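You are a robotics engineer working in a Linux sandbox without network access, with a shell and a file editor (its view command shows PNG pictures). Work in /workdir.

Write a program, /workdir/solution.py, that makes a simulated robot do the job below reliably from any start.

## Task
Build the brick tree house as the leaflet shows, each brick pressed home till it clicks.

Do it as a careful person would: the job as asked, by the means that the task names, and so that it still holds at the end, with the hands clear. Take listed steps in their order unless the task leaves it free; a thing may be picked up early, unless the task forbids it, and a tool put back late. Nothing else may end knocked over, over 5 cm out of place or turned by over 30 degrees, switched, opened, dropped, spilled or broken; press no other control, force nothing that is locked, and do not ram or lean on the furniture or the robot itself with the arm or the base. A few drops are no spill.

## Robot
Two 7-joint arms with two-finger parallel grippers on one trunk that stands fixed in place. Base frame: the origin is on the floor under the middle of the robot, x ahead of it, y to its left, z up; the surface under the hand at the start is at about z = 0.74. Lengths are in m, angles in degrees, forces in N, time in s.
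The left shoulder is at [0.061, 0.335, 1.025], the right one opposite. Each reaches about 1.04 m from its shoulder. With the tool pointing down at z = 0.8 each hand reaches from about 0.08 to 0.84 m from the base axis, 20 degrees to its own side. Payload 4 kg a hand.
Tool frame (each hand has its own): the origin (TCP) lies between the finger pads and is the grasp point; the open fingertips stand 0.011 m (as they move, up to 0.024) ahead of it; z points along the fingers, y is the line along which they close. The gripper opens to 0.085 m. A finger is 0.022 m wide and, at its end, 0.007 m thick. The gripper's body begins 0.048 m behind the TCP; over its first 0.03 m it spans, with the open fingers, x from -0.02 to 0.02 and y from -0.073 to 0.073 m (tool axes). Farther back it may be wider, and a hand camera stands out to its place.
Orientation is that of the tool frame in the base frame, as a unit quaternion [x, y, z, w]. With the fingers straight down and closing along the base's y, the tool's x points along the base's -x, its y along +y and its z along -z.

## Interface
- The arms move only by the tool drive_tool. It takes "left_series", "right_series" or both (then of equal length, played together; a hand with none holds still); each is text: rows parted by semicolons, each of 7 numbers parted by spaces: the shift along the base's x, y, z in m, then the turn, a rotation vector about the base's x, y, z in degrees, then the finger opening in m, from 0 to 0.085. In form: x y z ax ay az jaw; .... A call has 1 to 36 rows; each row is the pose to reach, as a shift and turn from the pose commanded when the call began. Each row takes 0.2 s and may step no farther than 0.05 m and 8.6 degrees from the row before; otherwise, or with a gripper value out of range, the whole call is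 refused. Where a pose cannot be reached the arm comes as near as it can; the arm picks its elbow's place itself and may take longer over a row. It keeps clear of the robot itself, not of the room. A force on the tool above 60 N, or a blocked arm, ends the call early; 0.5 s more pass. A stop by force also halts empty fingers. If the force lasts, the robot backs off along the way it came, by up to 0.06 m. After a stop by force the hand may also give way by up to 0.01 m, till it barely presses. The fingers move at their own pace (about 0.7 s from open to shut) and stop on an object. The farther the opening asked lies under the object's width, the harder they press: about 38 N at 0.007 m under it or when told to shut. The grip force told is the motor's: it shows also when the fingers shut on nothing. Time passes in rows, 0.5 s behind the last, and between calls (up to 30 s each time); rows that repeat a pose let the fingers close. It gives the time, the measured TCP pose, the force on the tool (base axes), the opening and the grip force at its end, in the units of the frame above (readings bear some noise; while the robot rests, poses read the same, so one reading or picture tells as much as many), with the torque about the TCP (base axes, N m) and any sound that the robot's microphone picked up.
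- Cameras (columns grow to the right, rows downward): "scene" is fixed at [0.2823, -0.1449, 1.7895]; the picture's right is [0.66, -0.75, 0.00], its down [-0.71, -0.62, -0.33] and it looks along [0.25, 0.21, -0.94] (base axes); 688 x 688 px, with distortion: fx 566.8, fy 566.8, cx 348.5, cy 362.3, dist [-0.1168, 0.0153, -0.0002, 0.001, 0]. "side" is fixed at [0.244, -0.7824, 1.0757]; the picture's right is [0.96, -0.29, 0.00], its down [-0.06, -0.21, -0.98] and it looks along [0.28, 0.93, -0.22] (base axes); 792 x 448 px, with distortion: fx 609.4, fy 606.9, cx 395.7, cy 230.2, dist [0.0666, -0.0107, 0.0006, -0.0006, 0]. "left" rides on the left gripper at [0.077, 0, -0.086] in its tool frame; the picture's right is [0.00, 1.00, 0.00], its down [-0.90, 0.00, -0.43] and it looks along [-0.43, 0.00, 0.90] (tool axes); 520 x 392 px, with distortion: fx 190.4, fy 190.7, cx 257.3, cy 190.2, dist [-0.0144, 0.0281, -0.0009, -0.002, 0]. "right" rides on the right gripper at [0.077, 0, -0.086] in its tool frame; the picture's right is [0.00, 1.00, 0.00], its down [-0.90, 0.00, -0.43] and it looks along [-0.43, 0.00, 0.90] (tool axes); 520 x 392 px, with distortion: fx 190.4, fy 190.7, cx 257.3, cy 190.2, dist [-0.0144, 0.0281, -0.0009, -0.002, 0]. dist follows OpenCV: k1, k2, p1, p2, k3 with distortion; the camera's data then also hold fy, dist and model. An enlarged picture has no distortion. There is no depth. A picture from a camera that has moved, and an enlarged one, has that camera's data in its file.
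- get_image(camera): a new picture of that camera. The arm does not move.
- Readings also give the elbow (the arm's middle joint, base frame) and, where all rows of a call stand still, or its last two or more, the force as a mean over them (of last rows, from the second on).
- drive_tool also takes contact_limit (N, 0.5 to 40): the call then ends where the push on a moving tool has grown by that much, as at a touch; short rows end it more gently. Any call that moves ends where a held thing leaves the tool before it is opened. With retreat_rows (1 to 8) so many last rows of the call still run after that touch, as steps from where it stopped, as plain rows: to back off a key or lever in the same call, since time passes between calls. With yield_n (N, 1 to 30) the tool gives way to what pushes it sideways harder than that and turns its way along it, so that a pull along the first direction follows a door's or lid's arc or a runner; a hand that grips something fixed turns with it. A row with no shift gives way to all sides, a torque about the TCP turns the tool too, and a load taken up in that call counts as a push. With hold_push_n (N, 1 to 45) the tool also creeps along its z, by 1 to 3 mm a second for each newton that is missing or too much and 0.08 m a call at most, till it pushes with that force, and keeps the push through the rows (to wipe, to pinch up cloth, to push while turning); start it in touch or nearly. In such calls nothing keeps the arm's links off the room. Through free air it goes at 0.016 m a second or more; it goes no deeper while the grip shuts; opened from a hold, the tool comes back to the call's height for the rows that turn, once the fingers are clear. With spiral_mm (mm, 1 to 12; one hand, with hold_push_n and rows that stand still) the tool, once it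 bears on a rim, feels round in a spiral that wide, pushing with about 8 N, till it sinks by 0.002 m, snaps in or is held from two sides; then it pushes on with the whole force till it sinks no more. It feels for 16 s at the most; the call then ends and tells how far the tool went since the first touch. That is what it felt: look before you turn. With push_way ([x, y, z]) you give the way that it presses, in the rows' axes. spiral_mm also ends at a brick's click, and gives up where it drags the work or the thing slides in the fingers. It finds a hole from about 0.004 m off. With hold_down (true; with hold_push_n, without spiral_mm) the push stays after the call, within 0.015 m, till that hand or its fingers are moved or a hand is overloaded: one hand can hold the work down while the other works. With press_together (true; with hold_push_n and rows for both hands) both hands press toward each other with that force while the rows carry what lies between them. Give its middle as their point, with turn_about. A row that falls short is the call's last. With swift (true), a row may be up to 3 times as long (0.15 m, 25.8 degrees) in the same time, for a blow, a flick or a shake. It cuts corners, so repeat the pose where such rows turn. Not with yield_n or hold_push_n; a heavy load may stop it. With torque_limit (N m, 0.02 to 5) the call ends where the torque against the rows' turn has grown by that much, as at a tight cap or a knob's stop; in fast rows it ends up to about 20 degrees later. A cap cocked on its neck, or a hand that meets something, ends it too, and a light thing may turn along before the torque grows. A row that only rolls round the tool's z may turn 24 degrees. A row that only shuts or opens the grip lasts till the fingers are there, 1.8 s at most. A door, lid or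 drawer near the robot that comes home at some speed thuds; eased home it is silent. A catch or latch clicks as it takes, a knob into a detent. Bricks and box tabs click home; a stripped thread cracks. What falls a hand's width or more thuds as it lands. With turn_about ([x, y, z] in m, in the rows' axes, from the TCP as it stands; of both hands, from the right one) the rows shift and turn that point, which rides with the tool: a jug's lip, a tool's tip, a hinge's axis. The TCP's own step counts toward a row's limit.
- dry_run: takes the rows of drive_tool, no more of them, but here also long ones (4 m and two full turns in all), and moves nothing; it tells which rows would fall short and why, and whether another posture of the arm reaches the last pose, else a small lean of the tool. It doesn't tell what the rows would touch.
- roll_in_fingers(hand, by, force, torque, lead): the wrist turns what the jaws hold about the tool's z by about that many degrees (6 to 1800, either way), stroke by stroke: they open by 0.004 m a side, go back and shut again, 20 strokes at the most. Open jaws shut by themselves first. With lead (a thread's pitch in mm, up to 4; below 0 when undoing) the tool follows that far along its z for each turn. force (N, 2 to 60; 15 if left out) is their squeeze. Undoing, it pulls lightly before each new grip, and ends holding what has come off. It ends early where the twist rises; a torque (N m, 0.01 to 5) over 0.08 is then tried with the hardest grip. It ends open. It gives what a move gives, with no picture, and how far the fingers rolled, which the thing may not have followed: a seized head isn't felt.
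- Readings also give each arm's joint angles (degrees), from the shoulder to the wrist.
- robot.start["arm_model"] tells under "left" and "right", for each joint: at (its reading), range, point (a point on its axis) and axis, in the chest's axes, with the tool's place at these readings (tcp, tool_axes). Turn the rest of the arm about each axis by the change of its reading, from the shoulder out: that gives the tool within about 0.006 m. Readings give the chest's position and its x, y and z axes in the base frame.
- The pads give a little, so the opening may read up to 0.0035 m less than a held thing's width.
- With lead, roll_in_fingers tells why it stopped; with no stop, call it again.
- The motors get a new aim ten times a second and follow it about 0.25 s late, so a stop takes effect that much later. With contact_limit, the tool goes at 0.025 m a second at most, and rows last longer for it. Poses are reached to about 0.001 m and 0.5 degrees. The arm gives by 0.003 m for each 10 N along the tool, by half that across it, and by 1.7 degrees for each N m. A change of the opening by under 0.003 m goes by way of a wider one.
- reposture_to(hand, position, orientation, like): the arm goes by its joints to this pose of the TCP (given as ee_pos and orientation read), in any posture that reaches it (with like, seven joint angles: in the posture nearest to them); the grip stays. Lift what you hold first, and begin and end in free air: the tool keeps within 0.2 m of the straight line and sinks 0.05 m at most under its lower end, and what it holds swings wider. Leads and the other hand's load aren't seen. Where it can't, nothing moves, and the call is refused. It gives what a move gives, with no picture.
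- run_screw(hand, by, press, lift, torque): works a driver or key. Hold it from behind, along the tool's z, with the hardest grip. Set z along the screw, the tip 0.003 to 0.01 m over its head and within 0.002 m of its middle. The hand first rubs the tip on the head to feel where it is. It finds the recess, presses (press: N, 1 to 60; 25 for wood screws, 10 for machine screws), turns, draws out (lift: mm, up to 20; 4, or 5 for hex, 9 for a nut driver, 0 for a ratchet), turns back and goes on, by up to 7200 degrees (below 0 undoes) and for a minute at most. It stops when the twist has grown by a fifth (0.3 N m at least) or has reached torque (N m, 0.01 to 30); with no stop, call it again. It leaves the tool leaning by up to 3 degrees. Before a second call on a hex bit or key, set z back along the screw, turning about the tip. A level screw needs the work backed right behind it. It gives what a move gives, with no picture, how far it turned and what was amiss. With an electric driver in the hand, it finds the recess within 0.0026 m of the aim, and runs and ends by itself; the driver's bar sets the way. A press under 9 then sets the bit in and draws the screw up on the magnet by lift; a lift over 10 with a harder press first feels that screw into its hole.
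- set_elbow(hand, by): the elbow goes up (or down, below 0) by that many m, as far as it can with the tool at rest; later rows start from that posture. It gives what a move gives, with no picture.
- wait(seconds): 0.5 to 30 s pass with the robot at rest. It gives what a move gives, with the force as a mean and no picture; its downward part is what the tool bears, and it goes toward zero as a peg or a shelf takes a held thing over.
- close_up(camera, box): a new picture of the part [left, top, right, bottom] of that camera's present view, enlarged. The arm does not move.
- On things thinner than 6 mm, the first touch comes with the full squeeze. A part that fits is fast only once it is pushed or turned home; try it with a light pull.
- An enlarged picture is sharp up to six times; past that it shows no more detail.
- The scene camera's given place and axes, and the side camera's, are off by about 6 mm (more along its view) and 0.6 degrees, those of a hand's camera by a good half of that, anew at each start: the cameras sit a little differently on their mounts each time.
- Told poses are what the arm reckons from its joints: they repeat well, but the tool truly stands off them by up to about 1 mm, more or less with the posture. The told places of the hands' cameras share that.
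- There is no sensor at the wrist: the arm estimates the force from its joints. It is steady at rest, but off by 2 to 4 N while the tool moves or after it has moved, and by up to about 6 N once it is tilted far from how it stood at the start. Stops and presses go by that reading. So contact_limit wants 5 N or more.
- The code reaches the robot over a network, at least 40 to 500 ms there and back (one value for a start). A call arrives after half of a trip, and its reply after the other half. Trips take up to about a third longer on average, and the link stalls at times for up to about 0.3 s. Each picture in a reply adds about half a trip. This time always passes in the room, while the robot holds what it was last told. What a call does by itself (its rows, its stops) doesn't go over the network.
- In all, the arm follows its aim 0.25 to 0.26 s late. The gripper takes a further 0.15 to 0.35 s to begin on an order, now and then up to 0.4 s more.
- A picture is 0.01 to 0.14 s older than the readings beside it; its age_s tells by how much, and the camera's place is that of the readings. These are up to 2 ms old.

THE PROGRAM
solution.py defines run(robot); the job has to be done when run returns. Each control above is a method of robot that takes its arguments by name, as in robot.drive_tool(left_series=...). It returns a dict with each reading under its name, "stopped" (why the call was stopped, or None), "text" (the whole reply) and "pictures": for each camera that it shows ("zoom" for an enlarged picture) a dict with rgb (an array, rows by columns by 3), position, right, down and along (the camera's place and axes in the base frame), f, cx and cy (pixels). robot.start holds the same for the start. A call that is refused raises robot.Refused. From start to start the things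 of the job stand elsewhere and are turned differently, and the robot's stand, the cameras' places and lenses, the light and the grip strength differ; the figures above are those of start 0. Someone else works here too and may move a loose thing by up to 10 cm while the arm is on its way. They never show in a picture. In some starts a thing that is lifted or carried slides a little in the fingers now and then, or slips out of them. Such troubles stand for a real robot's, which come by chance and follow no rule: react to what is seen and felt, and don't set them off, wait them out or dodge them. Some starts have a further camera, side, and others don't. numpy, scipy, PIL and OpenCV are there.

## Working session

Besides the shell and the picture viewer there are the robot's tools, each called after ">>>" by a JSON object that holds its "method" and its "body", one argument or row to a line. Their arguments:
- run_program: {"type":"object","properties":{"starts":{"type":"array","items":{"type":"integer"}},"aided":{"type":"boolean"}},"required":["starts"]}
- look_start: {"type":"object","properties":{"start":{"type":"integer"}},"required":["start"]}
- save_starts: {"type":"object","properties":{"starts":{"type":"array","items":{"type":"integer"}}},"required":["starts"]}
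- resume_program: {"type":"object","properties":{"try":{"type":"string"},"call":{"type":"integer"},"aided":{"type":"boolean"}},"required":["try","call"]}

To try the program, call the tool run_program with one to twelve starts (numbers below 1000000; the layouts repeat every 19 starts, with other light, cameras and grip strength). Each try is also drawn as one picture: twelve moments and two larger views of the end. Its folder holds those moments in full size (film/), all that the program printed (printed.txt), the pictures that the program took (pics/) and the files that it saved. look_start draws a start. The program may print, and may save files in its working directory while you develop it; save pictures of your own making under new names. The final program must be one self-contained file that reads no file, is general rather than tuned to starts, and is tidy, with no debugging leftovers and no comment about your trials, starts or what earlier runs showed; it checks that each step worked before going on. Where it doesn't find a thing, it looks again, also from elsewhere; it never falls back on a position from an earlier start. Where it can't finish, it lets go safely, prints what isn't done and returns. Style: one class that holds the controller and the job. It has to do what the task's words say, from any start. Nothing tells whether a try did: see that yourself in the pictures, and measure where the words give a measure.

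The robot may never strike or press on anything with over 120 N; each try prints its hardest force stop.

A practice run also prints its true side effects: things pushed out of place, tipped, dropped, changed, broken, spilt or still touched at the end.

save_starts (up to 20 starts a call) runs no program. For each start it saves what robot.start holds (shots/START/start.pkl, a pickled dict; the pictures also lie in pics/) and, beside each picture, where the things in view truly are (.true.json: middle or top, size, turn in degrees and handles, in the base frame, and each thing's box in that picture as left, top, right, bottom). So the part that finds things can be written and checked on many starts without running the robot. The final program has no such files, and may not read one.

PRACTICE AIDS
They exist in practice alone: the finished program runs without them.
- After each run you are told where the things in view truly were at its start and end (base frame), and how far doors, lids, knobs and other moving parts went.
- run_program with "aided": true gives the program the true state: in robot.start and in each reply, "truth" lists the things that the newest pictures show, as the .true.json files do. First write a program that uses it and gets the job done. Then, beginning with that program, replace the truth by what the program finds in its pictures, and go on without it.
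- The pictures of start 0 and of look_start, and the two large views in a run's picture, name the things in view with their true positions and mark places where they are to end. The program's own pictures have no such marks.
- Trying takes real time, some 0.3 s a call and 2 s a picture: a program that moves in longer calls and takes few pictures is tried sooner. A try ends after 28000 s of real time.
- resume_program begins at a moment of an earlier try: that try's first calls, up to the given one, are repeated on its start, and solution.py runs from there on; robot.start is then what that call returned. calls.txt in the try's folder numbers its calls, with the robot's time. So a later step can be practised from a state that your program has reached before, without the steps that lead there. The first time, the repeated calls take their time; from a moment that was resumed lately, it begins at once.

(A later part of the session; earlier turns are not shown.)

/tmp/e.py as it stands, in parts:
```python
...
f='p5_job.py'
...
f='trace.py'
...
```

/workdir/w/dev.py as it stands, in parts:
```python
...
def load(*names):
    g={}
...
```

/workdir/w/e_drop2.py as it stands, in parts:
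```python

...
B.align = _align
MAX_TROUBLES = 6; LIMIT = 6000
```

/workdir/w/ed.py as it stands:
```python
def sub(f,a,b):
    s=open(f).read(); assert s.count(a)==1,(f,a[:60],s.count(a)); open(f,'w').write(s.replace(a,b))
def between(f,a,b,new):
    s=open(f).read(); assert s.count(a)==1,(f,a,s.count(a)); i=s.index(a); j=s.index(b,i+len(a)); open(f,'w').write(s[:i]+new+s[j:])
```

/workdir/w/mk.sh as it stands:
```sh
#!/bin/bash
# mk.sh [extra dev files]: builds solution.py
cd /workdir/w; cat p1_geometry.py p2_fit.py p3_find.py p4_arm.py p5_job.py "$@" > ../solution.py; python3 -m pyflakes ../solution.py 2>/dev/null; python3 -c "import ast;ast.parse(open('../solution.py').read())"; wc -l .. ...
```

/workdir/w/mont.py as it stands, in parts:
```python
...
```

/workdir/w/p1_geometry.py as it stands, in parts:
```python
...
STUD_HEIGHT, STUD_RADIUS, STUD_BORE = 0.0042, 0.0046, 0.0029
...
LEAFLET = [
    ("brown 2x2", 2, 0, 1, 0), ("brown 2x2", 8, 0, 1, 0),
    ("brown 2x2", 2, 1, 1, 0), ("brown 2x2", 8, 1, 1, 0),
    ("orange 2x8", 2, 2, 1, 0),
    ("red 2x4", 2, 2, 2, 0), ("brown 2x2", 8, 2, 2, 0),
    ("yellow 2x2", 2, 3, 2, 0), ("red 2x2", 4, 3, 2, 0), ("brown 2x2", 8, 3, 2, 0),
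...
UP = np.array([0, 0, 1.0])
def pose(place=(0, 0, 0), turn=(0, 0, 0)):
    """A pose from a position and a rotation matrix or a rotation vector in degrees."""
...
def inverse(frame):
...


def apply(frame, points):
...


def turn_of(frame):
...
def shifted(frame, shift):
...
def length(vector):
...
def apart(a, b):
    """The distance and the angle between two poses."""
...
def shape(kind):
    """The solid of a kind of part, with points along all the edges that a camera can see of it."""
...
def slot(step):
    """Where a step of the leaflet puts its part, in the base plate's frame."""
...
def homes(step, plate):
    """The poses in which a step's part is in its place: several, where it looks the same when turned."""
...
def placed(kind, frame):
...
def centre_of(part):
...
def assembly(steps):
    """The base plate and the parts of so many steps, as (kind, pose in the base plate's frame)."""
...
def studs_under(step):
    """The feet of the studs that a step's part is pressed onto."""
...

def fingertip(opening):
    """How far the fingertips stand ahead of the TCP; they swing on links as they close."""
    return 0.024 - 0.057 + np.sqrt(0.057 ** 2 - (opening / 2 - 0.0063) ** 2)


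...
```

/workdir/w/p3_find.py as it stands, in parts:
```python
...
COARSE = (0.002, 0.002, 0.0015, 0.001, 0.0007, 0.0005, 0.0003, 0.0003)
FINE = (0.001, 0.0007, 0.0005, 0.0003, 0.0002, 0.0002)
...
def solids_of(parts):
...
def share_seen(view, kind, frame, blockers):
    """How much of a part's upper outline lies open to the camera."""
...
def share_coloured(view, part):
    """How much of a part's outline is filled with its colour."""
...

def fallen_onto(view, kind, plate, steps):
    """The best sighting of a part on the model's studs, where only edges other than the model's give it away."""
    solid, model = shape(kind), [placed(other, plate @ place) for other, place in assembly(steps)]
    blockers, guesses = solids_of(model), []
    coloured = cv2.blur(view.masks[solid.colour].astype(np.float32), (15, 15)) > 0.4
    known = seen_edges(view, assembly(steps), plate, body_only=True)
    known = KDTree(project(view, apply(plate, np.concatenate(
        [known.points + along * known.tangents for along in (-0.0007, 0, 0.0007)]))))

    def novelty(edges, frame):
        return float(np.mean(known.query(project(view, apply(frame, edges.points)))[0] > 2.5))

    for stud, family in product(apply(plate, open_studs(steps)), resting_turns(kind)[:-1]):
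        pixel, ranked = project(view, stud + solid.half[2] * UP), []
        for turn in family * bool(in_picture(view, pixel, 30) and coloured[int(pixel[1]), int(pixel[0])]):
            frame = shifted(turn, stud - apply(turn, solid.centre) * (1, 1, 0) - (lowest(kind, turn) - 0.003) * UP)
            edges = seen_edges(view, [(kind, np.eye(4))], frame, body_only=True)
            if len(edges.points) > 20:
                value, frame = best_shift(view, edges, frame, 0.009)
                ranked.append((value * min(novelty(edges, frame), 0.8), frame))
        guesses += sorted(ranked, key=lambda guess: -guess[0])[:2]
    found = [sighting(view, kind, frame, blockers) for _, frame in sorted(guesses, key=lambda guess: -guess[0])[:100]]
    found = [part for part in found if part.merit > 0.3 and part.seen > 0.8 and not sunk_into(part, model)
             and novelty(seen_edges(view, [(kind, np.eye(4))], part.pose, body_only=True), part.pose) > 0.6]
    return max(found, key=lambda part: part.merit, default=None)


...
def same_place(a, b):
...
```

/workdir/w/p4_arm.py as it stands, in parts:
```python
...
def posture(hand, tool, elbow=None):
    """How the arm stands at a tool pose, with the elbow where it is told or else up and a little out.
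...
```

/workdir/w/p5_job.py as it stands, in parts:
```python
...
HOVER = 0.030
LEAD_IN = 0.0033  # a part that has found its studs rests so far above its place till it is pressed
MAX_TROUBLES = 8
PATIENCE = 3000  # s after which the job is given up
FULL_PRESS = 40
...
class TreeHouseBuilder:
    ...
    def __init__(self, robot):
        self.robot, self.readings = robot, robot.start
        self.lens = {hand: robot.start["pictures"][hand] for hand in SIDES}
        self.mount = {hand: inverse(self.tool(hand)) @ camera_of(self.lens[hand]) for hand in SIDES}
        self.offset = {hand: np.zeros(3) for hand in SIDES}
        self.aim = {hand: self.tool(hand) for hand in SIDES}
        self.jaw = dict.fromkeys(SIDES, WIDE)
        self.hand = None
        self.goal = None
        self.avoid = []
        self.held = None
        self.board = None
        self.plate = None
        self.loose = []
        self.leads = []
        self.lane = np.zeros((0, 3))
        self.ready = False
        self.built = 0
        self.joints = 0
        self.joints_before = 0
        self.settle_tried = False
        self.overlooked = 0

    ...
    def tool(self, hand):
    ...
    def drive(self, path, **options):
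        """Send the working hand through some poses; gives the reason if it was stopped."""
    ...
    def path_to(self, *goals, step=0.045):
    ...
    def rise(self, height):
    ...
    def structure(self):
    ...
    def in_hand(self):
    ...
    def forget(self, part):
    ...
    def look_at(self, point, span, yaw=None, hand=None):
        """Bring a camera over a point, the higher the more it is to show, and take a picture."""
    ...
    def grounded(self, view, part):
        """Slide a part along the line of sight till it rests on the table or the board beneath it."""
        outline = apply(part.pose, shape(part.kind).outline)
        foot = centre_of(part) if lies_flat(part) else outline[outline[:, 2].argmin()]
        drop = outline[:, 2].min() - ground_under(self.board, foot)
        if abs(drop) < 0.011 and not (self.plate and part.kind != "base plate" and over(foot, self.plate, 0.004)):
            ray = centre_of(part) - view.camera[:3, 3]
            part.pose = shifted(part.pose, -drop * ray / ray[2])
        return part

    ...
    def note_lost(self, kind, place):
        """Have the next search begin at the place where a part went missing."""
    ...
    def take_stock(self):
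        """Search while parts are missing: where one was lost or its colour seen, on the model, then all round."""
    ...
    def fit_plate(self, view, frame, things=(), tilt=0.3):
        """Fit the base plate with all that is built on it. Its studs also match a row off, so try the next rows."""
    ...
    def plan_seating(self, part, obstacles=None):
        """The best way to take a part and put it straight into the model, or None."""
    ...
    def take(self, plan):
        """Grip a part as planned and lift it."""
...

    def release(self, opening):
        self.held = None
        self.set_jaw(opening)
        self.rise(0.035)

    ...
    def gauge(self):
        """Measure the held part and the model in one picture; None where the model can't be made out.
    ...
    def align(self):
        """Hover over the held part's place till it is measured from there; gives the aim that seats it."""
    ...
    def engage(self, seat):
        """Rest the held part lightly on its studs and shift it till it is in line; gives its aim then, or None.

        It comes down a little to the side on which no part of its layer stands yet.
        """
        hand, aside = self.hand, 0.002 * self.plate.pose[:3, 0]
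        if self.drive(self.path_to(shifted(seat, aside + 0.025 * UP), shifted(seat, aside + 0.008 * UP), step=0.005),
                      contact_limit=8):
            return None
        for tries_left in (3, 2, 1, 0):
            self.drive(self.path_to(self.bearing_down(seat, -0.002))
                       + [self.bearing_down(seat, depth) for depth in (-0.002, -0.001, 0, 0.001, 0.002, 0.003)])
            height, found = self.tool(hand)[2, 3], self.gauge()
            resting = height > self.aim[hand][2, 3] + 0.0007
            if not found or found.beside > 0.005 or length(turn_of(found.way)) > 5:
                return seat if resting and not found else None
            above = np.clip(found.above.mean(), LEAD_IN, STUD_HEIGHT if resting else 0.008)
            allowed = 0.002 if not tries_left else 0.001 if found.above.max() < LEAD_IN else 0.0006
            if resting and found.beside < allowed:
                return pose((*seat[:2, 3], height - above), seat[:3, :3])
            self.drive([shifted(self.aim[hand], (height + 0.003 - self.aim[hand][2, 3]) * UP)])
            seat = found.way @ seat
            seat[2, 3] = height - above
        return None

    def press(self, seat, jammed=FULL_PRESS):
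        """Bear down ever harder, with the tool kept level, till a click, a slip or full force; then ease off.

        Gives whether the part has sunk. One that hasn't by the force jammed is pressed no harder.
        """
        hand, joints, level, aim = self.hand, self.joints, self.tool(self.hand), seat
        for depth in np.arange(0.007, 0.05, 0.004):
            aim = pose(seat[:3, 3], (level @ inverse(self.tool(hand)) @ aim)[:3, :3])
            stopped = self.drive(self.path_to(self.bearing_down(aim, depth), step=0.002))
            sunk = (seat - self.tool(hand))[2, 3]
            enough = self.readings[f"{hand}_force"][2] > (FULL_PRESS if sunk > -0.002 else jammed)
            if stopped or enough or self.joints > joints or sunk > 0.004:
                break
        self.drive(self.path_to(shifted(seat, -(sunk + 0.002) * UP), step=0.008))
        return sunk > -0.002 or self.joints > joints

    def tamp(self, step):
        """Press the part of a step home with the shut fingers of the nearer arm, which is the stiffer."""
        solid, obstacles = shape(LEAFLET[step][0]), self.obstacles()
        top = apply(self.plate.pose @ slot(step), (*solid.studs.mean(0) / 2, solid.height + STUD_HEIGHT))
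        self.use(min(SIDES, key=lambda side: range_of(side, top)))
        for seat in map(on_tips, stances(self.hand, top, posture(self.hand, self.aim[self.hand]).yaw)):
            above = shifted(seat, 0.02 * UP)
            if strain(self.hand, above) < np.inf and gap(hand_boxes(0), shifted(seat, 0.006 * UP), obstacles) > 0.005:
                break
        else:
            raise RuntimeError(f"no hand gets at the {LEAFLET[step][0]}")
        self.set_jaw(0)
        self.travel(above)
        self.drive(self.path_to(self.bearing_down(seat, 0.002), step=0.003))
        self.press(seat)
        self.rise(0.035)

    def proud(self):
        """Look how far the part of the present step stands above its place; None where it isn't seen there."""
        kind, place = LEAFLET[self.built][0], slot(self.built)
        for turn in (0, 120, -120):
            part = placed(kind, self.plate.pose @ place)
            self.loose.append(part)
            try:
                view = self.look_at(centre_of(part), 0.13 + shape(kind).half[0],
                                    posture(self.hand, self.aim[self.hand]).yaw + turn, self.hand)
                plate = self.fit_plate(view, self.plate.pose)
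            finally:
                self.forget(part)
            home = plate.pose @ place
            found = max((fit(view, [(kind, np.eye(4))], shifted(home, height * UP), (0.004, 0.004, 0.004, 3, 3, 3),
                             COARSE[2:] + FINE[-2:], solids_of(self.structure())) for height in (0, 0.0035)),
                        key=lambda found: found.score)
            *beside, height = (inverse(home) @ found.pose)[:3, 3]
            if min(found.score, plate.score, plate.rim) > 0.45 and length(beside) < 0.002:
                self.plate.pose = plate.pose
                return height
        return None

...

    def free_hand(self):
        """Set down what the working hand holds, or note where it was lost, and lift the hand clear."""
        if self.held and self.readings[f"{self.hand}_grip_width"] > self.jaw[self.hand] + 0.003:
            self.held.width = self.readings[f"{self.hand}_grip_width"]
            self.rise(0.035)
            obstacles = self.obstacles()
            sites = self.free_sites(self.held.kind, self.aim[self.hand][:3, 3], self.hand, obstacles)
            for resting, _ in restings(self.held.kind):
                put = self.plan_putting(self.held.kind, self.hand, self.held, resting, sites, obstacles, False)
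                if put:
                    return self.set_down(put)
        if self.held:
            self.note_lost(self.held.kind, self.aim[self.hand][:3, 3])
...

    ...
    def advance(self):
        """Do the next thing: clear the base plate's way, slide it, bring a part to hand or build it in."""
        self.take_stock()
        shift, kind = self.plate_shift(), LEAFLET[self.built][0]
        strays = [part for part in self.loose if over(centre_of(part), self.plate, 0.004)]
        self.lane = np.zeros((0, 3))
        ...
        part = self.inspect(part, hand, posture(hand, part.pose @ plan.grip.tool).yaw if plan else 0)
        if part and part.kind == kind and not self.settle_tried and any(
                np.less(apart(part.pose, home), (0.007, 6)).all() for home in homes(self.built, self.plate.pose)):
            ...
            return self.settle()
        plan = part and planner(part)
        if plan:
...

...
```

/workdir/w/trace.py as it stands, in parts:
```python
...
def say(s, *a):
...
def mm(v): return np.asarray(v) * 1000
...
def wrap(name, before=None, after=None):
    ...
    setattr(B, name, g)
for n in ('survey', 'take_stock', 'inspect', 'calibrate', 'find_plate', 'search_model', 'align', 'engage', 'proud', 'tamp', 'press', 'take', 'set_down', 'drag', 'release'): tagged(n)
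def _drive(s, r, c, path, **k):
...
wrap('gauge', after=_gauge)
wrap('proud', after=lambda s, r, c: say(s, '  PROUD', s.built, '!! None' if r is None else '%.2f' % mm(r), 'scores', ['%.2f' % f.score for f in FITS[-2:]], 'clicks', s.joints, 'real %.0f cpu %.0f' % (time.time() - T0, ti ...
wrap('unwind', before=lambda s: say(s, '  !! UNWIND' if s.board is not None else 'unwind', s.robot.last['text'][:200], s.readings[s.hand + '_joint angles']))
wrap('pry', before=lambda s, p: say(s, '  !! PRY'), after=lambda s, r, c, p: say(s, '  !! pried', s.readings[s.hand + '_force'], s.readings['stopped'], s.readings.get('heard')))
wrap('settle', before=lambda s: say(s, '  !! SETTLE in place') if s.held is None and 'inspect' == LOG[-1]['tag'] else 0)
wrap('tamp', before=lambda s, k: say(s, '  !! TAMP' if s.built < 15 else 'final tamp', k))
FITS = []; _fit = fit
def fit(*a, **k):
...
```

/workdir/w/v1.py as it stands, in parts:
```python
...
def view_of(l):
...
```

```bash
cd /workdir/w; cat v1.py; cat dev.py | head -60; for d in ../runs/036_*; do echo == $d; grep -h '!! DROP\|PROUD\|PRESSED\|TAKE\|fresh.*771\|!! ' $d/trace.txt | cut -c1-150 | head -40; done
```

```text
from dev import *
import numpy as np, cv2
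g=load('p1_geometry','p2_fit','p3_find','p4_arm','p5_job'); globals().update(g)
def view_of(l):
    pic=dict(l['pic']); pic['rgb']=cv2.imdecode(pic['rgb'],1)
    return make_view(pic,l['offset'],l['tool'],l['jaw'])
if __name__=='__main__':
    L=pickle.load(open('../runs/010_start0/log.pkl','rb'))
    ims=[]
    for i in (0,1):
        v=view_of(L[i]); h=L[i+1]['held']
        print(v.rgb.shape, v.f)
        im=draw(g,v,[([(h['kind'],np.eye(4))],L[i]['tool']@inverse(h['tool']))],k=3)
        raw=cv2.resize(v.rgb.astype(np.uint8)[...,::-1],None,fx=3,fy=3,interpolation=cv2.INTER_CUBIC)
        c=project(v,apply(L[i]['tool']@inverse(h['tool']),(0,0,0.01)))*3
        x,y=c.astype(int); ims.append(np.hstack([raw[y-350:y+300,x-350:x+350],im[y-350:y+300,x-350:x+350]]))
    cv2.imwrite('m1.png',np.vstack(ims))
import sys,pickle,time,json,glob
sys.path.insert(0,'/workdir/w')
from mont import mont
def load(*names):
    g={}
    exec(compile(''.join(open(f'/workdir/w/{n}.py').read() for n in names),'parts','exec'),g)
    return g
NAMES={'green base plate':'base plate','brown two-by-two brick':'brown 2x2','orange two-by-eight building plate':'orange 2x8','red two-by-four brick':'red 2x4','red two-by-two brick':'red 2x2','yellow two-by-two brick':'yellow 2x2','blue two-by-two sloped brick':'blue slope','green two-by-six brick':'green 2x6','light green two-by-four brick':'light green 2x4','green two-by-two brick':'green 2x2'}
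def draw(g,view,items,k=2,img=None):
    import cv2,numpy as np
    im=img if img is not None else cv2.resize(view.rgb.astype(np.uint8)[...,::-1],None,fx=k,fy=k,interpolation=cv2.INTER_CUBIC)
    for parts,T,*rest in items:
        e=g['seen_edges'](view,parts,T,rest[0] if rest else ())
        for p,b in zip(g['project'](view,g['apply'](T,e.points)),e.on_body):
            cv2.circle(im,tuple(np.round(((p+0.5)*k-0.5)*16).astype(int)),10,(255,0,255) if b else (255,255,0),-1,cv2.LINE_AA,4)
    return im
== ../runs/036_start109982
  128 c73   TAKE brown 2x2@[691 347 761] tilt0 yaw68 m0.80 left lean 0 gripcost 0.0 cost 0.3 open 0.048 SEAT 0
  142 c83   !! DROP 0 brown 2x2 [-0.4 -2.8] 24.418701206896323
  146 c87   !! drive RuntimeError('the brown 2x2 is not between the fingers')
  161 c97     !! SETTLE in place
  173 c106    PROUD 0 !! None scores ['0.27', '0.72'] clicks 0 real 239 cpu 36
  173 c106  !! settle RuntimeError("the brown 2x2 doesn't stand in its place")
  183 c113  TAKE brown 2x2@[563 105 772] tilt0 yaw53 m0.79 left lean 0 gripcost 0.0 cost 0.7 open 0.048 SEAT 0
  190 c117    !! PRY
  192 c118    !! pried [2.3, 1.1, 1.8] None None
  207 c131    PRESSED 0 sunk True F 11 grip 21.9 clicked
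  212 c136    PROUD 0 0.84 scores ['0.73', '0.73'] clicks 1 real 306 cpu 38
  215 c139  TAKE brown 2x2@[502 517 761] tilt0 yaw-9 m0.78 left lean 0 gripcost 0.0 cost 0.3 open 0.048 SEAT 1
  228 c149  !! DROP 1 brown 2x2 [0.1 0.1] 12.315195438332001
  243 c161    PRESSED 1 sunk True F 20 grip 19.1 clicked
  247 c166    PROUD 1 0.39 scores ['0.73', '0.73'] clicks 2 real 360 cpu 40
  252 c169  TAKE brown 2x2@[522 365 761] tilt0 yaw34 m0.79 left lean 0 gripcost 0.0 cost 0.4 open 0.048 SEAT 2
  264 c179  !! DROP 2 brown 2x2 [ 0.3 -0.3] 17.457507470612228
  270 c183  !! drive RuntimeError('the brown 2x2 is not between the fingers')
  566 c342  TAKE brown 2x2@[494 426 761] tilt0 yaw29 m0.85 left lean 0 gripcost 0.0 cost 0.4 open 0.048 SEAT 2
  599 c364    PROUD 2 !! None scores ['0.34', '0.33'] clicks 3 real 803 cpu 128
  602 c367  TAKE brown 2x2@[707 234 761] tilt0 yaw22 m0.82 left lean 0 gripcost 0.0 cost 0.4 open 0.048 SEAT 3
  613 c377  !! DROP 3 brown 2x2 [0.4 0.2] 17.604652434435952
  618 c381  !! drive RuntimeError('the brown 2x2 is not between the fingers')
  646 c395  TAKE brown 2x2@[568 110 810] tilt0 yaw52 m0.73 left lean 0 gripcost 0.0 cost 0.8 open 0.048 SEAT 3
  652 c399    !! PRY
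  653 c400    !! pried [0.3, 0.5, 1.8] None None
  692 c422  !! find_plate RuntimeError('the base plate is not in sight')
  702 c427  !! free_hand RuntimeError('the left hand falls short')
  975 c586  TAKE brown 2x2@[813 -68 761] tilt0 yaw30 m0.74 right lean 15 gripcost 0.0 cost 1.7 open 0.048 PUT brown 2x2@[603 -10 761] tilt0 yaw40 m0.6
  998 c601  TAKE brown 2x2@[603 -11 761] tilt0 yaw40 m0.88 left lean 0 gripcost 0.0 cost 0.1 open 0.048 SEAT 3
 1025 c622    PROUD 3 !! None scores ['0.24', '0.25'] clicks 5 real 1358 cpu 231
 1032 c627  TAKE orange 2x8@[ 635 -275  754] tilt0 yaw16 m0.80 right lean 0 gripcost 0.0 cost 2.1 open 0.048 PUT orange 2x8@[603  10 754] tilt0 yaw20 
 1056 c642  TAKE orange 2x8@[603   9 754] tilt0 yaw20 m0.79 left lean 0 gripcost 0.0 cost 0.2 open 0.048 SEAT 4
 1070 c652     !! GAUGE none
 1114 c680  TAKE orange 2x8@[631  85 758] tilt4 yaw63 m0.83 left lean 11 gripcost 0.0 cost 0.7 open 0.048 SEAT 4
 1128 c689     !! GAUGE none
 1201 c734  TAKE orange 2x8@[690 415 754] tilt0 yaw81 m0.68 left lean 8 gripcost 0.2 cost 0.8 open 0.048 SEAT 4
 1215 c743     !! GAUGE none
 1273 c776  TAKE orange 2x8@[654 318 754] tilt0 yaw101 m0.84 left lean 8 gripcost 0.2 cost 1.7 open 0.048 SEAT 4
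 1289 c785     !! GAUGE none
== ../runs/036_start125265
   45 c32      fresh: brown 2x2@[687 328 761] tilt0 yaw60 m0.82; brown 2x2@[685 435 761] tilt0 yaw42 m0.73; brown 2x2@[771 470 761] tilt0 yaw63 m0.57 
  148 c73   TAKE brown 2x2@[524 195 761] tilt0 yaw85 m0.78 left lean 0 gripcost 0.0 cost 0.3 open 0.048 SEAT 0
  164 c83   !! DROP 0 brown 2x2 [-0.1 -0.5] 12.710885590167157
  193 c102    PRESSED 0 sunk True F 18 grip 17.8 clicked
  198 c107    PROUD 0 -0.17 scores ['0.67', '0.67'] clicks 1 real 305 cpu 33
  202 c110  TAKE brown 2x2@[688 329 761] tilt0 yaw60 m0.80 left lean 0 gripcost 0.0 cost 0.2 open 0.048 SEAT 1
  218 c120  !! DROP 1 brown 2x2 [ 0.8 -0.6] 20.028213557422287
  224 c124  !! drive RuntimeError('the brown 2x2 is not between the fingers')
  244 c134    !! SETTLE in place
  247 c137    PROUD 1 4.47 scores ['0.77', '0.77'] clicks 1 real 364 cpu 38
  247 c137    !! TAMP 1
  268 c150    PRESSED 1 sunk False F 44 grip 18.1 !! NO CLICK
  272 c154    PROUD 1 4.45 scores ['0.77', '0.77'] clicks 1 real 408 cpu 39
  272 c154    !! TAMP 1
  293 c167    PRESSED 1 sunk False F 44 grip 17.6 !! NO CLICK
  297 c171    PROUD 1 4.56 scores ['0.78', '0.78'] clicks 1 real 454 cpu 39
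  297 c171  !! settle RuntimeError("the brown 2x2 doesn't stand in its place")
  310 c178     fresh: brown 2x2@[628 -23 771] tilt0 yaw14 m0.72 | missing 0
  310 c178  TAKE brown 2x2@[628 -23 771] tilt0 yaw14 m0.72 left lean 0 gripcost 0.0 cost 1.0 open 0.048 SEAT 1
  317 c182    !! PRY
  319 c183    !! pried [-0.4, 1.2, 2.2] None None
  350 c203    PRESSED 1 sunk True F 44 grip 18.7 !! NO CLICK
  355 c208    PROUD 1 0.16 scores ['0.71', '0.71'] clicks 1 real 564 cpu 43
  355 c208    !! TAMP 1
  374 c217    PRESSED 1 sunk True F 9 grip 18.2 clicked
  377 c221    PROUD 1 0.37 scores ['0.71', '0.71'] clicks 2 real 590 cpu 43
  381 c224  TAKE brown 2x2@[ 663 -312  761] tilt0 yaw50 m0.86 right lean 0 gripcost 0.0 cost 0.2 open 0.048 SEAT 2
  398 c234  !! DROP 2 brown 2x2 [1.  0.7] 16.7503205802643
  403 c238  !! drive RuntimeError('the brown 2x2 is not between the fingers')
  444 c255    !! SETTLE in place
  448 c258    PROUD 2 1.47 scores ['0.76', '0.77'] clicks 2 real 699 cpu 56
  448 c258    !! TAMP 2
  468 c268    PRESSED 2 sunk True F 14 grip 16.6 clicked
  471 c272    PROUD 2 0.59 scores ['0.69', '0.69'] clicks 3 real 742 cpu 56
  476 c275  TAKE brown 2x2@[531  64 761] tilt0 yaw27 m0.82 right lean 0 gripcost 0.0 cost 0.2 open 0.048 SEAT 3
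  491 c285  !! DROP 3 brown 2x2 [-0.8  0.6] 18.724038707282265
  497 c289  !! drive RuntimeError('the brown 2x2 is not between the fingers')
  540 c308    !! SETTLE in place
  554 c317    PROUD 3 3.74 scores ['0.42', '0.73'] clicks 3 real 832 cpu 71
  554 c317    !! TAMP 3
== ../runs/036_start749859
  114 c63   TAKE brown 2x2@[560 224 761] tilt0 yaw32 m0.76 left lean 0 gripcost 0.0 cost 0.6 open 0.048 PUT brown 2x2@[614 365 761] tilt0 yaw40 m0.60
  152 c86   TAKE brown 2x2@[651 561 761] tilt0 yaw88 m0.83 left lean 0 gripcost 0.0 cost 0.1 open 0.048 SEAT 0
  164 c96   !! DROP 0 brown 2x2 [-0.4 -1.5] 14.696502787649782
  171 c101  !! drive RuntimeError('the brown 2x2 is not between the fingers')
  182 c109  TAKE brown 2x2@[615 248 769] tilt6 yaw8 m0.65 left lean 1 gripcost 0.2 cost 2.1 open 0.048 SEAT 0
  193 c114    !! PRY
  194 c115    !! pried [-0.6, -0.1, 5.5] None None
  217 c131    PRESSED 0 sunk True F 22 grip 25.5 clicked
  221 c136    PROUD 0 0.31 scores ['0.65', '0.66'] clicks 1 real 338 cpu 44
  226 c139  TAKE brown 2x2@[615 366 761] tilt0 yaw40 m0.81 left lean 0 gripcost 0.0 cost 0.2 open 0.048 SEAT 1
  238 c149  !! DROP 1 brown 2x2 [0.7 0.3] 21.305849439144666
  243 c153  !! drive RuntimeError('the brown 2x2 is not between the fingers')
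  255 c161    !! SETTLE in place
  257 c164    PROUD 1 4.05 scores ['0.69', '0.69'] clicks 1 real 385 cpu 51
  257 c164    !! TAMP 1
  272 c176    PRESSED 1 sunk False F 40 grip 22.5 !! NO CLICK
  275 c180    PROUD 1 3.82 scores ['0.68', '0.68'] clicks 1 real 417 cpu 52
  275 c180    !! TAMP 1
  291 c193    PRESSED 1 sunk False F 44 grip 23.1 !! NO CLICK
  294 c197    PROUD 1 3.98 scores ['0.69', '0.69'] clicks 1 real 453 cpu 52
  294 c197  !! settle RuntimeError("the brown 2x2 doesn't stand in its place")
  303 c203  TAKE brown 2x2@[708 261 772] tilt0 yaw6 m0.75 left lean 0 gripcost 0.0 cost 2.9 open 0.048 SEAT 1
  309 c207    !! PRY
  310 c208    !! pried [0.9, 0.2, 0.5] None None
  315 c212     !! GAUGE none
  366 c236  TAKE brown 2x2@[556  86 761] tilt0 yaw178 m0.79 right lean 0 gripcost 0.0 cost 0.2 open 0.048 SEAT 1
  387 c250    PRESSED 1 sunk True F 10 grip 25.6 clicked
  392 c255    PROUD 1 0.05 scores ['0.78', '0.79'] clicks 2 real 608 cpu 74
  400 c260  TAKE brown 2x2@[546 309 761] tilt0 yaw51 m0.79 left lean 8 gripcost 0.1 cost 0.6 open 0.048 SEAT 2
  413 c270  !! DROP 2 brown 2x2 [-0.7  0.9] 20.299364564043568
  418 c274  !! drive RuntimeError('the brown 2x2 is not between the fingers')
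== ../runs/036_start872138
   97 c60   TAKE brown 2x2@[683 -63 761] tilt0 yaw69 m0.81 right lean 0 gripcost 0.0 cost 0.3 open 0.048 SEAT 0
  111 c70   !! DROP 0 brown 2x2 [-0.4 -2.8] 24.418701206896323
  116 c74   !! drive RuntimeError('the brown 2x2 is not between the fingers')
  127 c81   TAKE brown 2x2@[521 395 761] tilt0 yaw26 m0.80 left lean 0 gripcost 0.0 cost 0.2 open 0.048 SEAT 0
  159 c110  TAKE brown 2x2@[660 208 761] tilt0 yaw30 m0.82 left lean 0 gripcost 0.0 cost 0.7 open 0.048 SEAT 0
  195 c140  TAKE brown 2x2@[662 207 761] tilt0 yaw100 m0.87 left lean 0 gripcost 0.0 cost 2.2 open 0.048 SEAT 0
  228 c169  TAKE brown 2x2@[661 207 761] tilt0 yaw40 m0.81 left lean 0 gripcost 0.0 cost 2.7 open 0.048 SEAT 0
  280 c207  !! free_hand RuntimeError('the left hand met something')
  283 c210    !! HEARD pop ['set_down'] 0
  285 c212  !! free_hand RuntimeError('the left hand falls short')
```

```bash
cd /workdir/w; cat > t14.py <<'E'
from v1 import *
def near(view,kind,home,blockers):
    starts=[(h,0,0.0) for h in (0,0.0035)]+[(0.004,yaw,0.007) for yaw in (0,10,-10)]
    fs=[fit(view,[(kind,np.eye(4))],home@pose((0,0,h),(0,0,yaw)),(0.004,0.004,0.003,5,5,5),COARSE[2*(not s):]+FINE[-2:],blockers,s) for h,yaw,s in starts]
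    return max(fs,key=lambda f:f.score)
np.set_printoptions(precision=1,suppress=True)
for run in sys.argv[2:]:
    L=pickle.load(open('../runs/%s/log.pkl'%run,'rb')); out=[]
    for i,l in enumerate(L):
        if l['tag']!='proud': continue
        b=l['built']+int(sys.argv[1])
        if b>14: continue
        v=view_of(l)
        p=fit(v,assembly(l['built']+1),l['plate'],(0.004,0.004,0.003,0.3,0.3,3),COARSE+FINE[-2:],(),0.004)
        home=p.pose@slot(b); st=[placed(k,p.pose@q) for k,q in assembly(b)]
        t=time.time(); f=near(v,LEAFLET[b][0],home,solids_of(st)); o=inverse(home)@f.pose
        pt=placed(LEAFLET[b][0],f.pose)
        if sys.argv[1]=='1': out.append('%d:%.2f/%.2f/%.1f/%.1f'%(b,f.score,f.rim,share_coloured(v,pt),share_seen(v,pt.kind,pt.pose,solids_of(st))))
        else: print(run,i,b,'%.2f %.2f col %.2f'%(f.score,f.rim,share_coloured(v,pt)),o[:3,3]*1000,turn_of(o),'%.1fs'%(time.time()-t))
    if out: print(run,' '.join(out))
E
(timeout 500 python3 t14.py 1 034_start109982 034_start125265 034_start156379 034_start255045 034_start264063 034_start311851 > a.txt 2>&1 &  timeout 500 python3 t14.py 0 036_start109982 036_start125265 036_start749859 > b.txt 2>&1; wait); cat a.txt b.txt
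```

```text
034_start109982 1:0.38/0.38/0.0/0.0 2:0.00/0.00/0.0/0.0 3:0.56/0.56/0.3/0.0 4:0.46/0.54/0.0/0.5 5:0.44/0.53/0.0/1.0 6:0.38/0.45/0.1/0.5 7:0.00/0.00/0.0/0.0 8:0.46/0.52/0.2/1.0 9:0.41/0.39/0.8/0.6 10:0.00/0.00/0.0/0.0 11:0.44/0.48/0.1/1.0 12:0.41/0.51/0.1/0.5 13:0.38/0.45/0.0/1.0 14:0.45/0.55/0.1/1.0
034_start125265 1:0.00/0.00/0.0/0.0 2:0.78/0.78/0.0/0.0 3:0.00/0.00/0.0/0.0 4:0.41/0.45/0.0/0.6 5:0.32/0.39/0.0/1.0 5:0.28/0.31/0.0/1.0 6:0.45/0.56/0.0/0.6 7:0.00/0.00/0.0/0.0 8:0.46/0.57/0.7/1.0 9:0.38/0.44/0.7/1.0 10:0.69/0.69/0.0/0.0 11:0.56/0.67/0.5/1.0 12:0.42/0.49/0.2/0.5 13:0.38/0.42/0.0/1.0 14:0.49/0.53/0.1/1.0 14:0.45/0.49/0.1/1.0 14:0.43/0.45/0.1/1.0 14:0.46/0.55/0.1/1.0
034_start156379 1:0.31/0.31/0.0/0.0 2:0.00/0.00/0.0/0.0 3:0.52/0.54/0.7/0.0 4:0.42/0.50/0.0/0.7 5:0.31/0.39/0.0/1.0 6:0.21/0.26/0.0/0.7 7:0.40/0.42/0.0/0.1 8:0.46/0.54/0.2/1.0 9:0.26/0.32/0.5/1.0 10:0.00/0.00/0.0/0.1 11:0.39/0.44/0.1/1.0 12:0.30/0.35/0.2/0.6 13:0.37/0.45/0.0/1.0 14:0.41/0.48/0.0/1.0
034_start255045 1:0.00/0.00/0.0/0.0 2:0.00/0.00/0.0/0.0 3:0.00/0.00/0.0/0.0 4:0.49/0.57/0.0/0.4 4:0.45/0.51/0.0/0.4 5:0.31/0.38/0.0/1.0 6:0.43/0.51/0.0/0.5 7:0.00/0.00/0.0/0.0 8:0.53/0.62/0.7/1.0 9:0.58/0.67/0.8/0.5 10:0.00/0.00/0.0/0.0 11:0.37/0.40/0.2/1.0 12:0.44/0.56/0.2/0.5 13:0.42/0.49/0.0/1.0 14:0.44/0.50/0.1/1.0
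034_start264063 1:0.30/0.33/0.0/0.0 2:0.85/0.85/0.0/0.0 3:0.00/0.00/0.0/0.0 4:0.44/0.50/0.0/0.6 5:0.29/0.35/0.0/1.0 6:0.43/0.53/0.0/0.5 7:0.39/0.39/0.0/0.0 8:0.49/0.58/0.6/1.0 9:0.45/0.51/0.5/0.7 10:0.50/0.50/0.0/0.0 11:0.43/0.46/0.2/1.0 12:0.44/0.50/0.2/0.5 13:0.39/0.45/0.0/1.0 14:0.47/0.53/0.1/1.0
034_start311851 1:0.36/0.36/0.0/0.0 2:0.00/0.00/0.0/0.0 3:0.62/0.62/0.3/0.0 4:0.42/0.53/0.0/0.7 5:0.42/0.55/0.0/1.0 5:0.42/0.52/0.0/1.0 6:0.23/0.27/0.0/0.9 7:0.00/0.00/0.0/0.0 8:0.49/0.52/0.2/1.0 9:0.27/0.34/0.5/0.5 10:0.00/0.00/0.0/0.0 11:0.55/0.60/0.5/1.0 12:0.34/0.42/0.0/0.5 13:0.34/0.40/0.0/1.0 14:0.35/0.32/0.0/1.0
036_start109982 20 0 0.74 0.73 col 0.67 [-3.  -0.9  4.4] [ 0.3  0.5 -5.1] 0.1s
036_start109982 21 0 0.66 0.68 col 0.66 [-2.8 -1.3  4.2] [-0.6 -0.1 -5.3] 0.1s
036_start109982 22 0 0.72 0.71 col 0.67 [-2.8 -0.9  4.6] [ 0.4  0.4 -5. ] 0.1s
036_start109982 27 0 0.73 0.71 col 0.66 [0.1 0.1 0.9] [0.  0.9 0. ] 0.1s
036_start109982 31 1 0.73 0.71 col 0.67 [0.1 0.  0.5] [0.1 0.3 0.2] 0.1s
036_start109982 74 2 0.36 0.43 col 0.65 [-6.3 -3.3  6. ] [-0.5 -4.7  0.9] 0.1s
036_start109982 75 2 0.38 0.50 col 0.43 [-0.   0.  -1.5] [ 2.7  1.3 -0.3] 0.1s
036_start109982 76 2 0.36 0.45 col 0.66 [-6.  -2.9  7.3] [ 0.5 -3.9  0.2] 0.1s
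036_start109982 128 3 0.26 0.33 col 0.09 [-0.8  0.   1.7] [ 0.4 -1.1 -0.3] 0.1s
036_start109982 129 3 0.30 0.38 col 0.28 [-0.1  0.1 -0.5] [-0.1 -0.5  0. ] 0.1s
036_start109982 130 3 0.25 0.32 col 0.08 [-0.5 -0.1  1.2] [ 0.  -1.1 -0.7] 0.1s
036_start125265 21 0 0.67 0.64 col 0.46 [-0.4 -0.  -0.2] [-0.1  0.4  0.3] 0.1s
036_start125265 26 1 0.77 0.78 col 0.66 [ 1.2 -1.2  4.5] [ 0.4  0.7 -0.3] 0.1s
036_start125265 27 1 0.78 0.79 col 0.67 [ 0.8 -1.2  4.5] [ 0.7  0.8 -0.1] 0.1s
036_start125265 28 1 0.78 0.80 col 0.64 [ 0.6 -1.6  4.6] [ 0.4  0.2 -0. ] 0.1s
036_start125265 33 1 0.71 0.72 col 0.66 [0.4 0.1 0.2] [-0.4 -0.6  0.4] 0.1s
036_start125265 34 1 0.69 0.69 col 0.62 [ 0.  -0.2  0.1] [-0.5 -0.3 -0.4] 0.1s
036_start125265 41 2 0.78 0.80 col 0.69 [-0.1  0.5  1.5] [ 0.   3.4 -0. ] 0.1s
036_start125265 42 2 0.69 0.70 col 0.64 [-0.1  0.1  0.5] [-0.6  0.3  0.2] 0.1s
036_start125265 49 3 0.71 0.74 col 0.81 [-1.7  1.   3.6] [-0.4 -0.5 -0.4] 0.1s
036_start125265 50 3 0.62 0.57 col 0.64 [-1.9  0.3  4.3] [-0.6 -0.4  0.2] 0.1s
036_start125265 51 3 0.73 0.75 col 0.82 [-1.7  0.9  3.7] [-0.3 -0.6 -0.3] 0.1s
036_start125265 52 3 0.77 0.81 col 0.69 [-2.1  0.1  3.7] [ 0.  -0.8  0.5] 0.1s
036_start125265 53 3 0.71 0.71 col 0.66 [-1.9  0.5  3.8] [ 0.1 -0.9  0.4] 0.1s
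036_start125265 54 3 0.68 0.68 col 0.65 [-2.3  0.6  3.9] [ 0.5 -0.6  0. ] 0.1s
036_start125265 55 3 0.74 0.75 col 0.70 [-2.6  0.9  3.6] [0.5 0.  0.1] 0.1s
036_start125265 56 3 0.71 0.71 col 0.66 [-2.2  0.5  3.7] [ 0.6 -0.7  0.1] 0.1s
036_start125265 60 3 0.67 0.63 col 0.70 [-0.1 -0.   0.2] [-0.1  0.4 -0. ] 0.1s
036_start749859 24 0 0.66 0.68 col 0.68 [-0.   0.   0.3] [ 0.1 -0.5  0. ] 0.1s
036_start749859 29 1 0.69 0.70 col 0.68 [1.6 0.7 4.1] [0.7 0.3 0.3] 0.1s
036_start749859 30 1 0.68 0.69 col 0.69 [1.1 1.1 3.9] [ 0.6 -0.2 -0.6] 0.1s
036_start749859 31 1 0.69 0.69 col 0.69 [0.6 1.2 4. ] [ 0.2 -0.4 -0.2] 0.1s
036_start749859 41 1 0.79 0.80 col 0.67 [-0.1  0.1  0.1] [0.2 0.4 0.1] 0.1s
```

```bash
cd /workdir/runs/036_start109982; awk '$1>=566 && $1<=602' trace.txt | cut -c1-200 | awk '/plate fit/{last=$0; next} {if(last) print last; last=""; print}' | head -60; grep -n 'plate fit' trace.txt | head -3
```

```text
  566 c342    pic 72 inspect left [495. 426. 761.] 0.13
  566 c342     fresh: brown 2x2@[494 426 761] tilt0 yaw29 m0.85 | missing 1
  566 c342  TAKE brown 2x2@[494 426 761] tilt0 yaw29 m0.85 left lean 0 gripcost 0.0 cost 0.4 open 0.048 SEAT 2
  576 c350    pic 73 align left [570. 116. 804.] 0.12
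  576 c350     held scores 0.78 0.78 0.78 0.79 0.52 0.78 moved(tool axes) [1.5 0.9 0.1] [0.1 0.8 0.4]
  576 c350     plate fit 0.71 rim 0.71 n 53 moved [ 0.4  0.5 -0.3] [ 0.1  0.  -0. ]
  576 c350     GAUGE align 2 off(tool xy) 0.47 0.31 beside 0.66 above 31.48 31.61 turn [0.1 0.4 0.4]
  578 c351     drive engage left to [565.1 109.6 814.4] err [ 0.1 -0.  16.7] 0.4deg F [0.2, 1.1, 0.5] T [-0.25, 0.1, 0.08] w 0.032 J  stopped in row 5 (left hand): the force on the tool changed by as 
  582 c356    pic 74 proud left [565. 108. 787.] 0.15
  582 c356     plate fit 0.72 rim 0.73 n 79 moved [ 0.  -0.2 -0.2] [-0.1  0.   0. ]
  590 c360    pic 75 proud left [565. 108. 787.] 0.15
  590 c360     plate fit 0.60 rim 0.55 n 102 moved [-0.9 -0.5  0. ] [-0.1 -0.2  0.1]
  599 c364    pic 76 proud left [565. 108. 787.] 0.15
  599 c364     plate fit 0.72 rim 0.73 n 79 moved [ 0.3 -0.1  0.1] [-0.  0.  0.]
  599 c364    PROUD 2 !! None scores ['0.34', '0.33'] clicks 3 real 803 cpu 128
  602 c367    pic 77 inspect left [707. 233. 761.] 0.13
  602 c367     fresh: brown 2x2@[707 234 761] tilt0 yaw22 m0.82 | missing 1
  602 c367  TAKE brown 2x2@[707 234 761] tilt0 yaw22 m0.82 left lean 0 gripcost 0.0 cost 0.4 open 0.048 SEAT 3
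35:  103 c60      plate fit 0.71 rim 0.80 n 104 moved [-1.8  0.3  1.5] [ 0.6 -0.   0. ]
36:  103 c60      plate fit 0.71 rim 0.80 n 104 moved [-0.8  1.1  4.5] [ 0.5 -0.   0.1]
37:  103 c60      plate fit 0.71 rim 0.80 n 104 moved [-0.8  1.1  4.5] [ 0.5 -0.   0.1]
```

```bash
cd /workdir/w; mkdir -p bak3; cp p*.py trace.py bak3/; cat > _e.py <<'E'
from ed import *
f='p5_job.py'
sub(f,"        self.settle_tried = False\n        self.overlooked = 0","        self.broken_off = False\n        self.overlooked = 0")
sub(f,"if abs(drop) < 0.011 and not","if drop < 0.011 and not")
between(f,"        self.settle_tried = False\n        if plan.part.pose","    def release(self, opening):",'''        self.rise(0.035 if self.way_home() is None else 0.003)

    def way_home(self):
        """The move that takes the held part into its place, if it is at its studs already; else None.

        From there it must not be lifted, for it may have caught on them and bring the model along.
        """
        for part, home in product(self.in_hand(), homes(self.built, self.plate.pose)):
            if part.kind == LEAFLET[self.built][0] and np.less(apart(part.pose, home), (0.011, 15)).all():
                return home @ inverse(part.pose)
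        return None

''')
sub(f,'''        if self.drive(self.path_to(shifted(seat, aside + 0.025 * UP), shifted(seat, aside + 0.008 * UP), step=0.005),
                      contact_limit=8):
            return None
''','''        descent = self.path_to(shifted(seat, aside + 0.025 * UP), shifted(seat, aside + 0.008 * UP), step=0.005)
        if self.way_home() is None and self.drive(descent, contact_limit=8):
            return None
''')
sub(f,'''            height, found = self.tool(hand)[2, 3], self.gauge()
''','''            if self.clicked():
                return seat
            height, found = self.tool(hand)[2, 3], self.gauge()
''')
sub(f,'''    def press(self, seat, jammed=FULL_PRESS):
        """Bear down ever harder, with the tool kept level, till a click, a slip or full force; then ease off.

        Gives whether the part has sunk. One that hasn't by the force jammed is pressed no harder.
        """''','''    def press(self, seat, step):
        """Bear down ever harder, with the tool kept level, till a click, a slip or full force; then ease off.

        Gives whether the step's part has sunk. One that a firm push doesn't sink is jammed, and pressed no harder.
        """''')
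sub(f,"(FULL_PRESS if sunk > -0.002 else jammed)","(FULL_PRESS if sunk > -0.002 else firm_push(step))")
sub(f,"        self.press(seat)\n        self.rise(0.035)","        self.press(seat, step)\n        self.rise(0.035)")
between(f,"    def proud(self):","    def free_hand(self):",'''    def look_at_place(self):
        """Look for the present step's part at or close to its place; gives it, or None."""
        kind, place, best = LEAFLET[self.built][0], slot(self.built), None
        for turn in (0, 120, -120):
            part = placed(kind, shifted(self.plate.pose @ place, STUD_HEIGHT * UP))
            self.loose.append(part)
            try:
                view = self.look_at(centre_of(part), 0.13 + shape(kind).half[0],
                                    posture(self.hand, self.aim[self.hand]).yaw + turn, self.hand)
                plate = self.fit_plate(view, self.plate.pose)
            finally:
                self.forget(part)
            if min(plate.score, plate.rim) > 0.45:
                self.plate.pose = plate.pose
                part = near_home(view, kind, plate.pose @ place, solids_of(self.structure()))
                best = part if part.merit > (best.merit if best else 0.45) else best
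                if part.merit > 0.55:
                    break
        return best

    def seat(self):
        """Put the held part into the model. Once pressed it is never lifted, for the model would come along."""
        self.broken_off = True
        for _ in range(3):
            way = self.way_home()
            seat = self.engage(self.align() if way is None else way @ self.aim[self.hand])
            if seat is not None:
                break
            self.rise(HOVER)
        else:
            raise RuntimeError(f"the {self.held.kind} doesn't find its studs")
        if not self.clicked() and not self.press(seat, self.built):
            self.drive([self.aim[self.hand]] * 2, hold_push_n=firm_push(self.built), spiral_mm=2, push_way=[0, 0, -1])
            self.aim[self.hand] = self.tool(self.hand)
        self.release(self.held.width + 0.014)
        self.settle(self.look_at_place())

    def clicked(self):
        return self.joints > self.joints_before

    def settle(self, part):
        """See that the part at the present step's place has clicked and sits flush, and tamp it till it does."""
        kind = LEAFLET[self.built][0]
        for tamps_left in (2, 1, 0):
            clicked, on_studs = self.clicked(), part and part.beside < 0.002
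            flush = on_studs and part.above < (0.0027 if clicked else FLUSH)
            if clicked and (flush or not on_studs) or not tamps_left and (clicked or flush):
                if not flush:
                    print(f"In doubt: the {kind} clicked but is not seen flush.")
                self.built, self.joints_before, self.broken_off = self.built + 1, self.joints, False
                return
            if not (tamps_left and on_studs and (clicked or part.above < LEAD_IN + 0.0004)):
                self.note_lost(kind, apply(self.plate.pose, slot(self.built)[:3, 3]))
                raise RuntimeError(f"the {kind} doesn't stand in its place")
            self.tamp(self.built)
            part = self.look_at_place()

    def take_up_again(self):
        """Go on with the part that a broken-off try has left at its place, if it has left one there."""
        part, self.broken_off = self.look_at_place(), False
        if part:
            self.loose = [other for other in self.loose if not same_place(part, other)]
            if self.clicked() or part.beside < 0.001 and part.above < FLUSH:
                return self.settle(part)
            self.loose.append(part)
            plan = self.plan_seating(part)
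            if plan:
                self.take(plan)
                self.seat()
        return None

''')
sub(f,'''        if self.held and self.readings[f"{self.hand}_grip_width"] > self.jaw[self.hand] + 0.003:
            self.held.width = self.readings[f"{self.hand}_grip_width"]
''','''        width = self.readings[f"{self.hand}_grip_width"]
        if self.held and width > self.jaw[self.hand] + 0.003 and self.way_home() is None:
            self.held.width = width
''')
sub(f,'''bring a part to hand or build it in."""
        self.take_stock()''','''bring a part to hand or build it in."""
        if self.broken_off:
            return self.take_up_again()
        self.take_stock()''')
between(f,"        if part and part.kind == kind and not self.settle_tried","        plan = part and planner(part)","")
sub(f,"MAX_TROUBLES = 8\n","FLUSH = 0.0018  # a part that is seen no higher than this above its place is down on it\nMAX_TROUBLES = 8\n")
f='p1_geometry.py'
sub(f,'''def fingertip(opening):''','''def firm_push(step):
    """A force (N) that is sure to sink a step's part once it has found its studs."""
    return 14 + 2.6 * len(studs_under(step))


def fingertip(opening):''')
f='p3_find.py'
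sub(f,'''def fallen_onto(view, kind, plate, steps):''','''def near_home(view, kind, home, blockers):
    """The best sighting of a part at or close to a pose, with how far beside and above it the part stands."""
    found = []
    for height, yaw, search in ((0, 0, 0), (0.0035, 0, 0), (0.004, 0, 0.007), (0.004, 10, 0.007), (0.004, -10, 0.007)):
        fitted = fit(view, [(kind, np.eye(4))], home @ pose(height * UP, yaw * UP), (0.004, 0.004, 0.004, 4, 4, 4),
                     (COARSE if search else COARSE[2:]) + FINE[-2:], blockers, search)
        *beside, above = (inverse(home) @ fitted.pose)[:3, 3]
        found.append(SimpleNamespace(kind=kind, pose=fitted.pose, beside=length(beside), above=above,
                                     merit=fitted.score - 8 * length(beside)))
    best = max(found, key=lambda part: part.merit)
    best.merit *= share_coloured(view, best) > 0.3
    return best


def fallen_onto(view, kind, plate, steps):''')
f='trace.py'
sub(f,"'proud', 'tamp'","'look_at_place', 'tamp'")
between(f,"wrap('proud',","wrap('unwind'","""wrap('look_at_place', after=lambda s, r, c: say(s, '  PROUD', s.built, '!! None' if r is None else '%.2f beside %.2f merit %.2f' % (mm(r.above), mm(r.beside), r.merit), 'scores', ['%.2f' % f.score for f in FITS[-5:]], 'clicks', s.joints, 'real %.0f cpu %.0f' % (time.time() - T0, time.process_time())))
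""")
between(f,"wrap('pry'","wrap('tamp'","wrap('take_up_again', before=lambda s: say(s, '  !! TAKE UP AGAIN'))\n")
E
python3 _e.py && grep -n "settle_tried\|pry\|proud" p*.py; ./mk.sh
```

```text
1852 ../solution.py
```

```bash
cd /workdir/w; sed -i 's/^MAX_TROUBLES = 6; LIMIT = 6000/MAX_TROUBLES = 4; LIMIT = 3000; PATIENCE = 1500/' e_drop2.py; grep -n "wrap('press'" trace.py | cut -c1-200; ./mk.sh trace.py e_drop2.py
```

```text
63:wrap('press', before=lambda s, seat, *x: (setattr(s, 'peak', 0), setattr(s, 'c0', s.joints), say(s, '  press seat', mm(seat[:3, 3]))), after=lambda s, r, c, seat, *x: say(s, '  PRESSED', s.built, '
1960 ../solution.py
```

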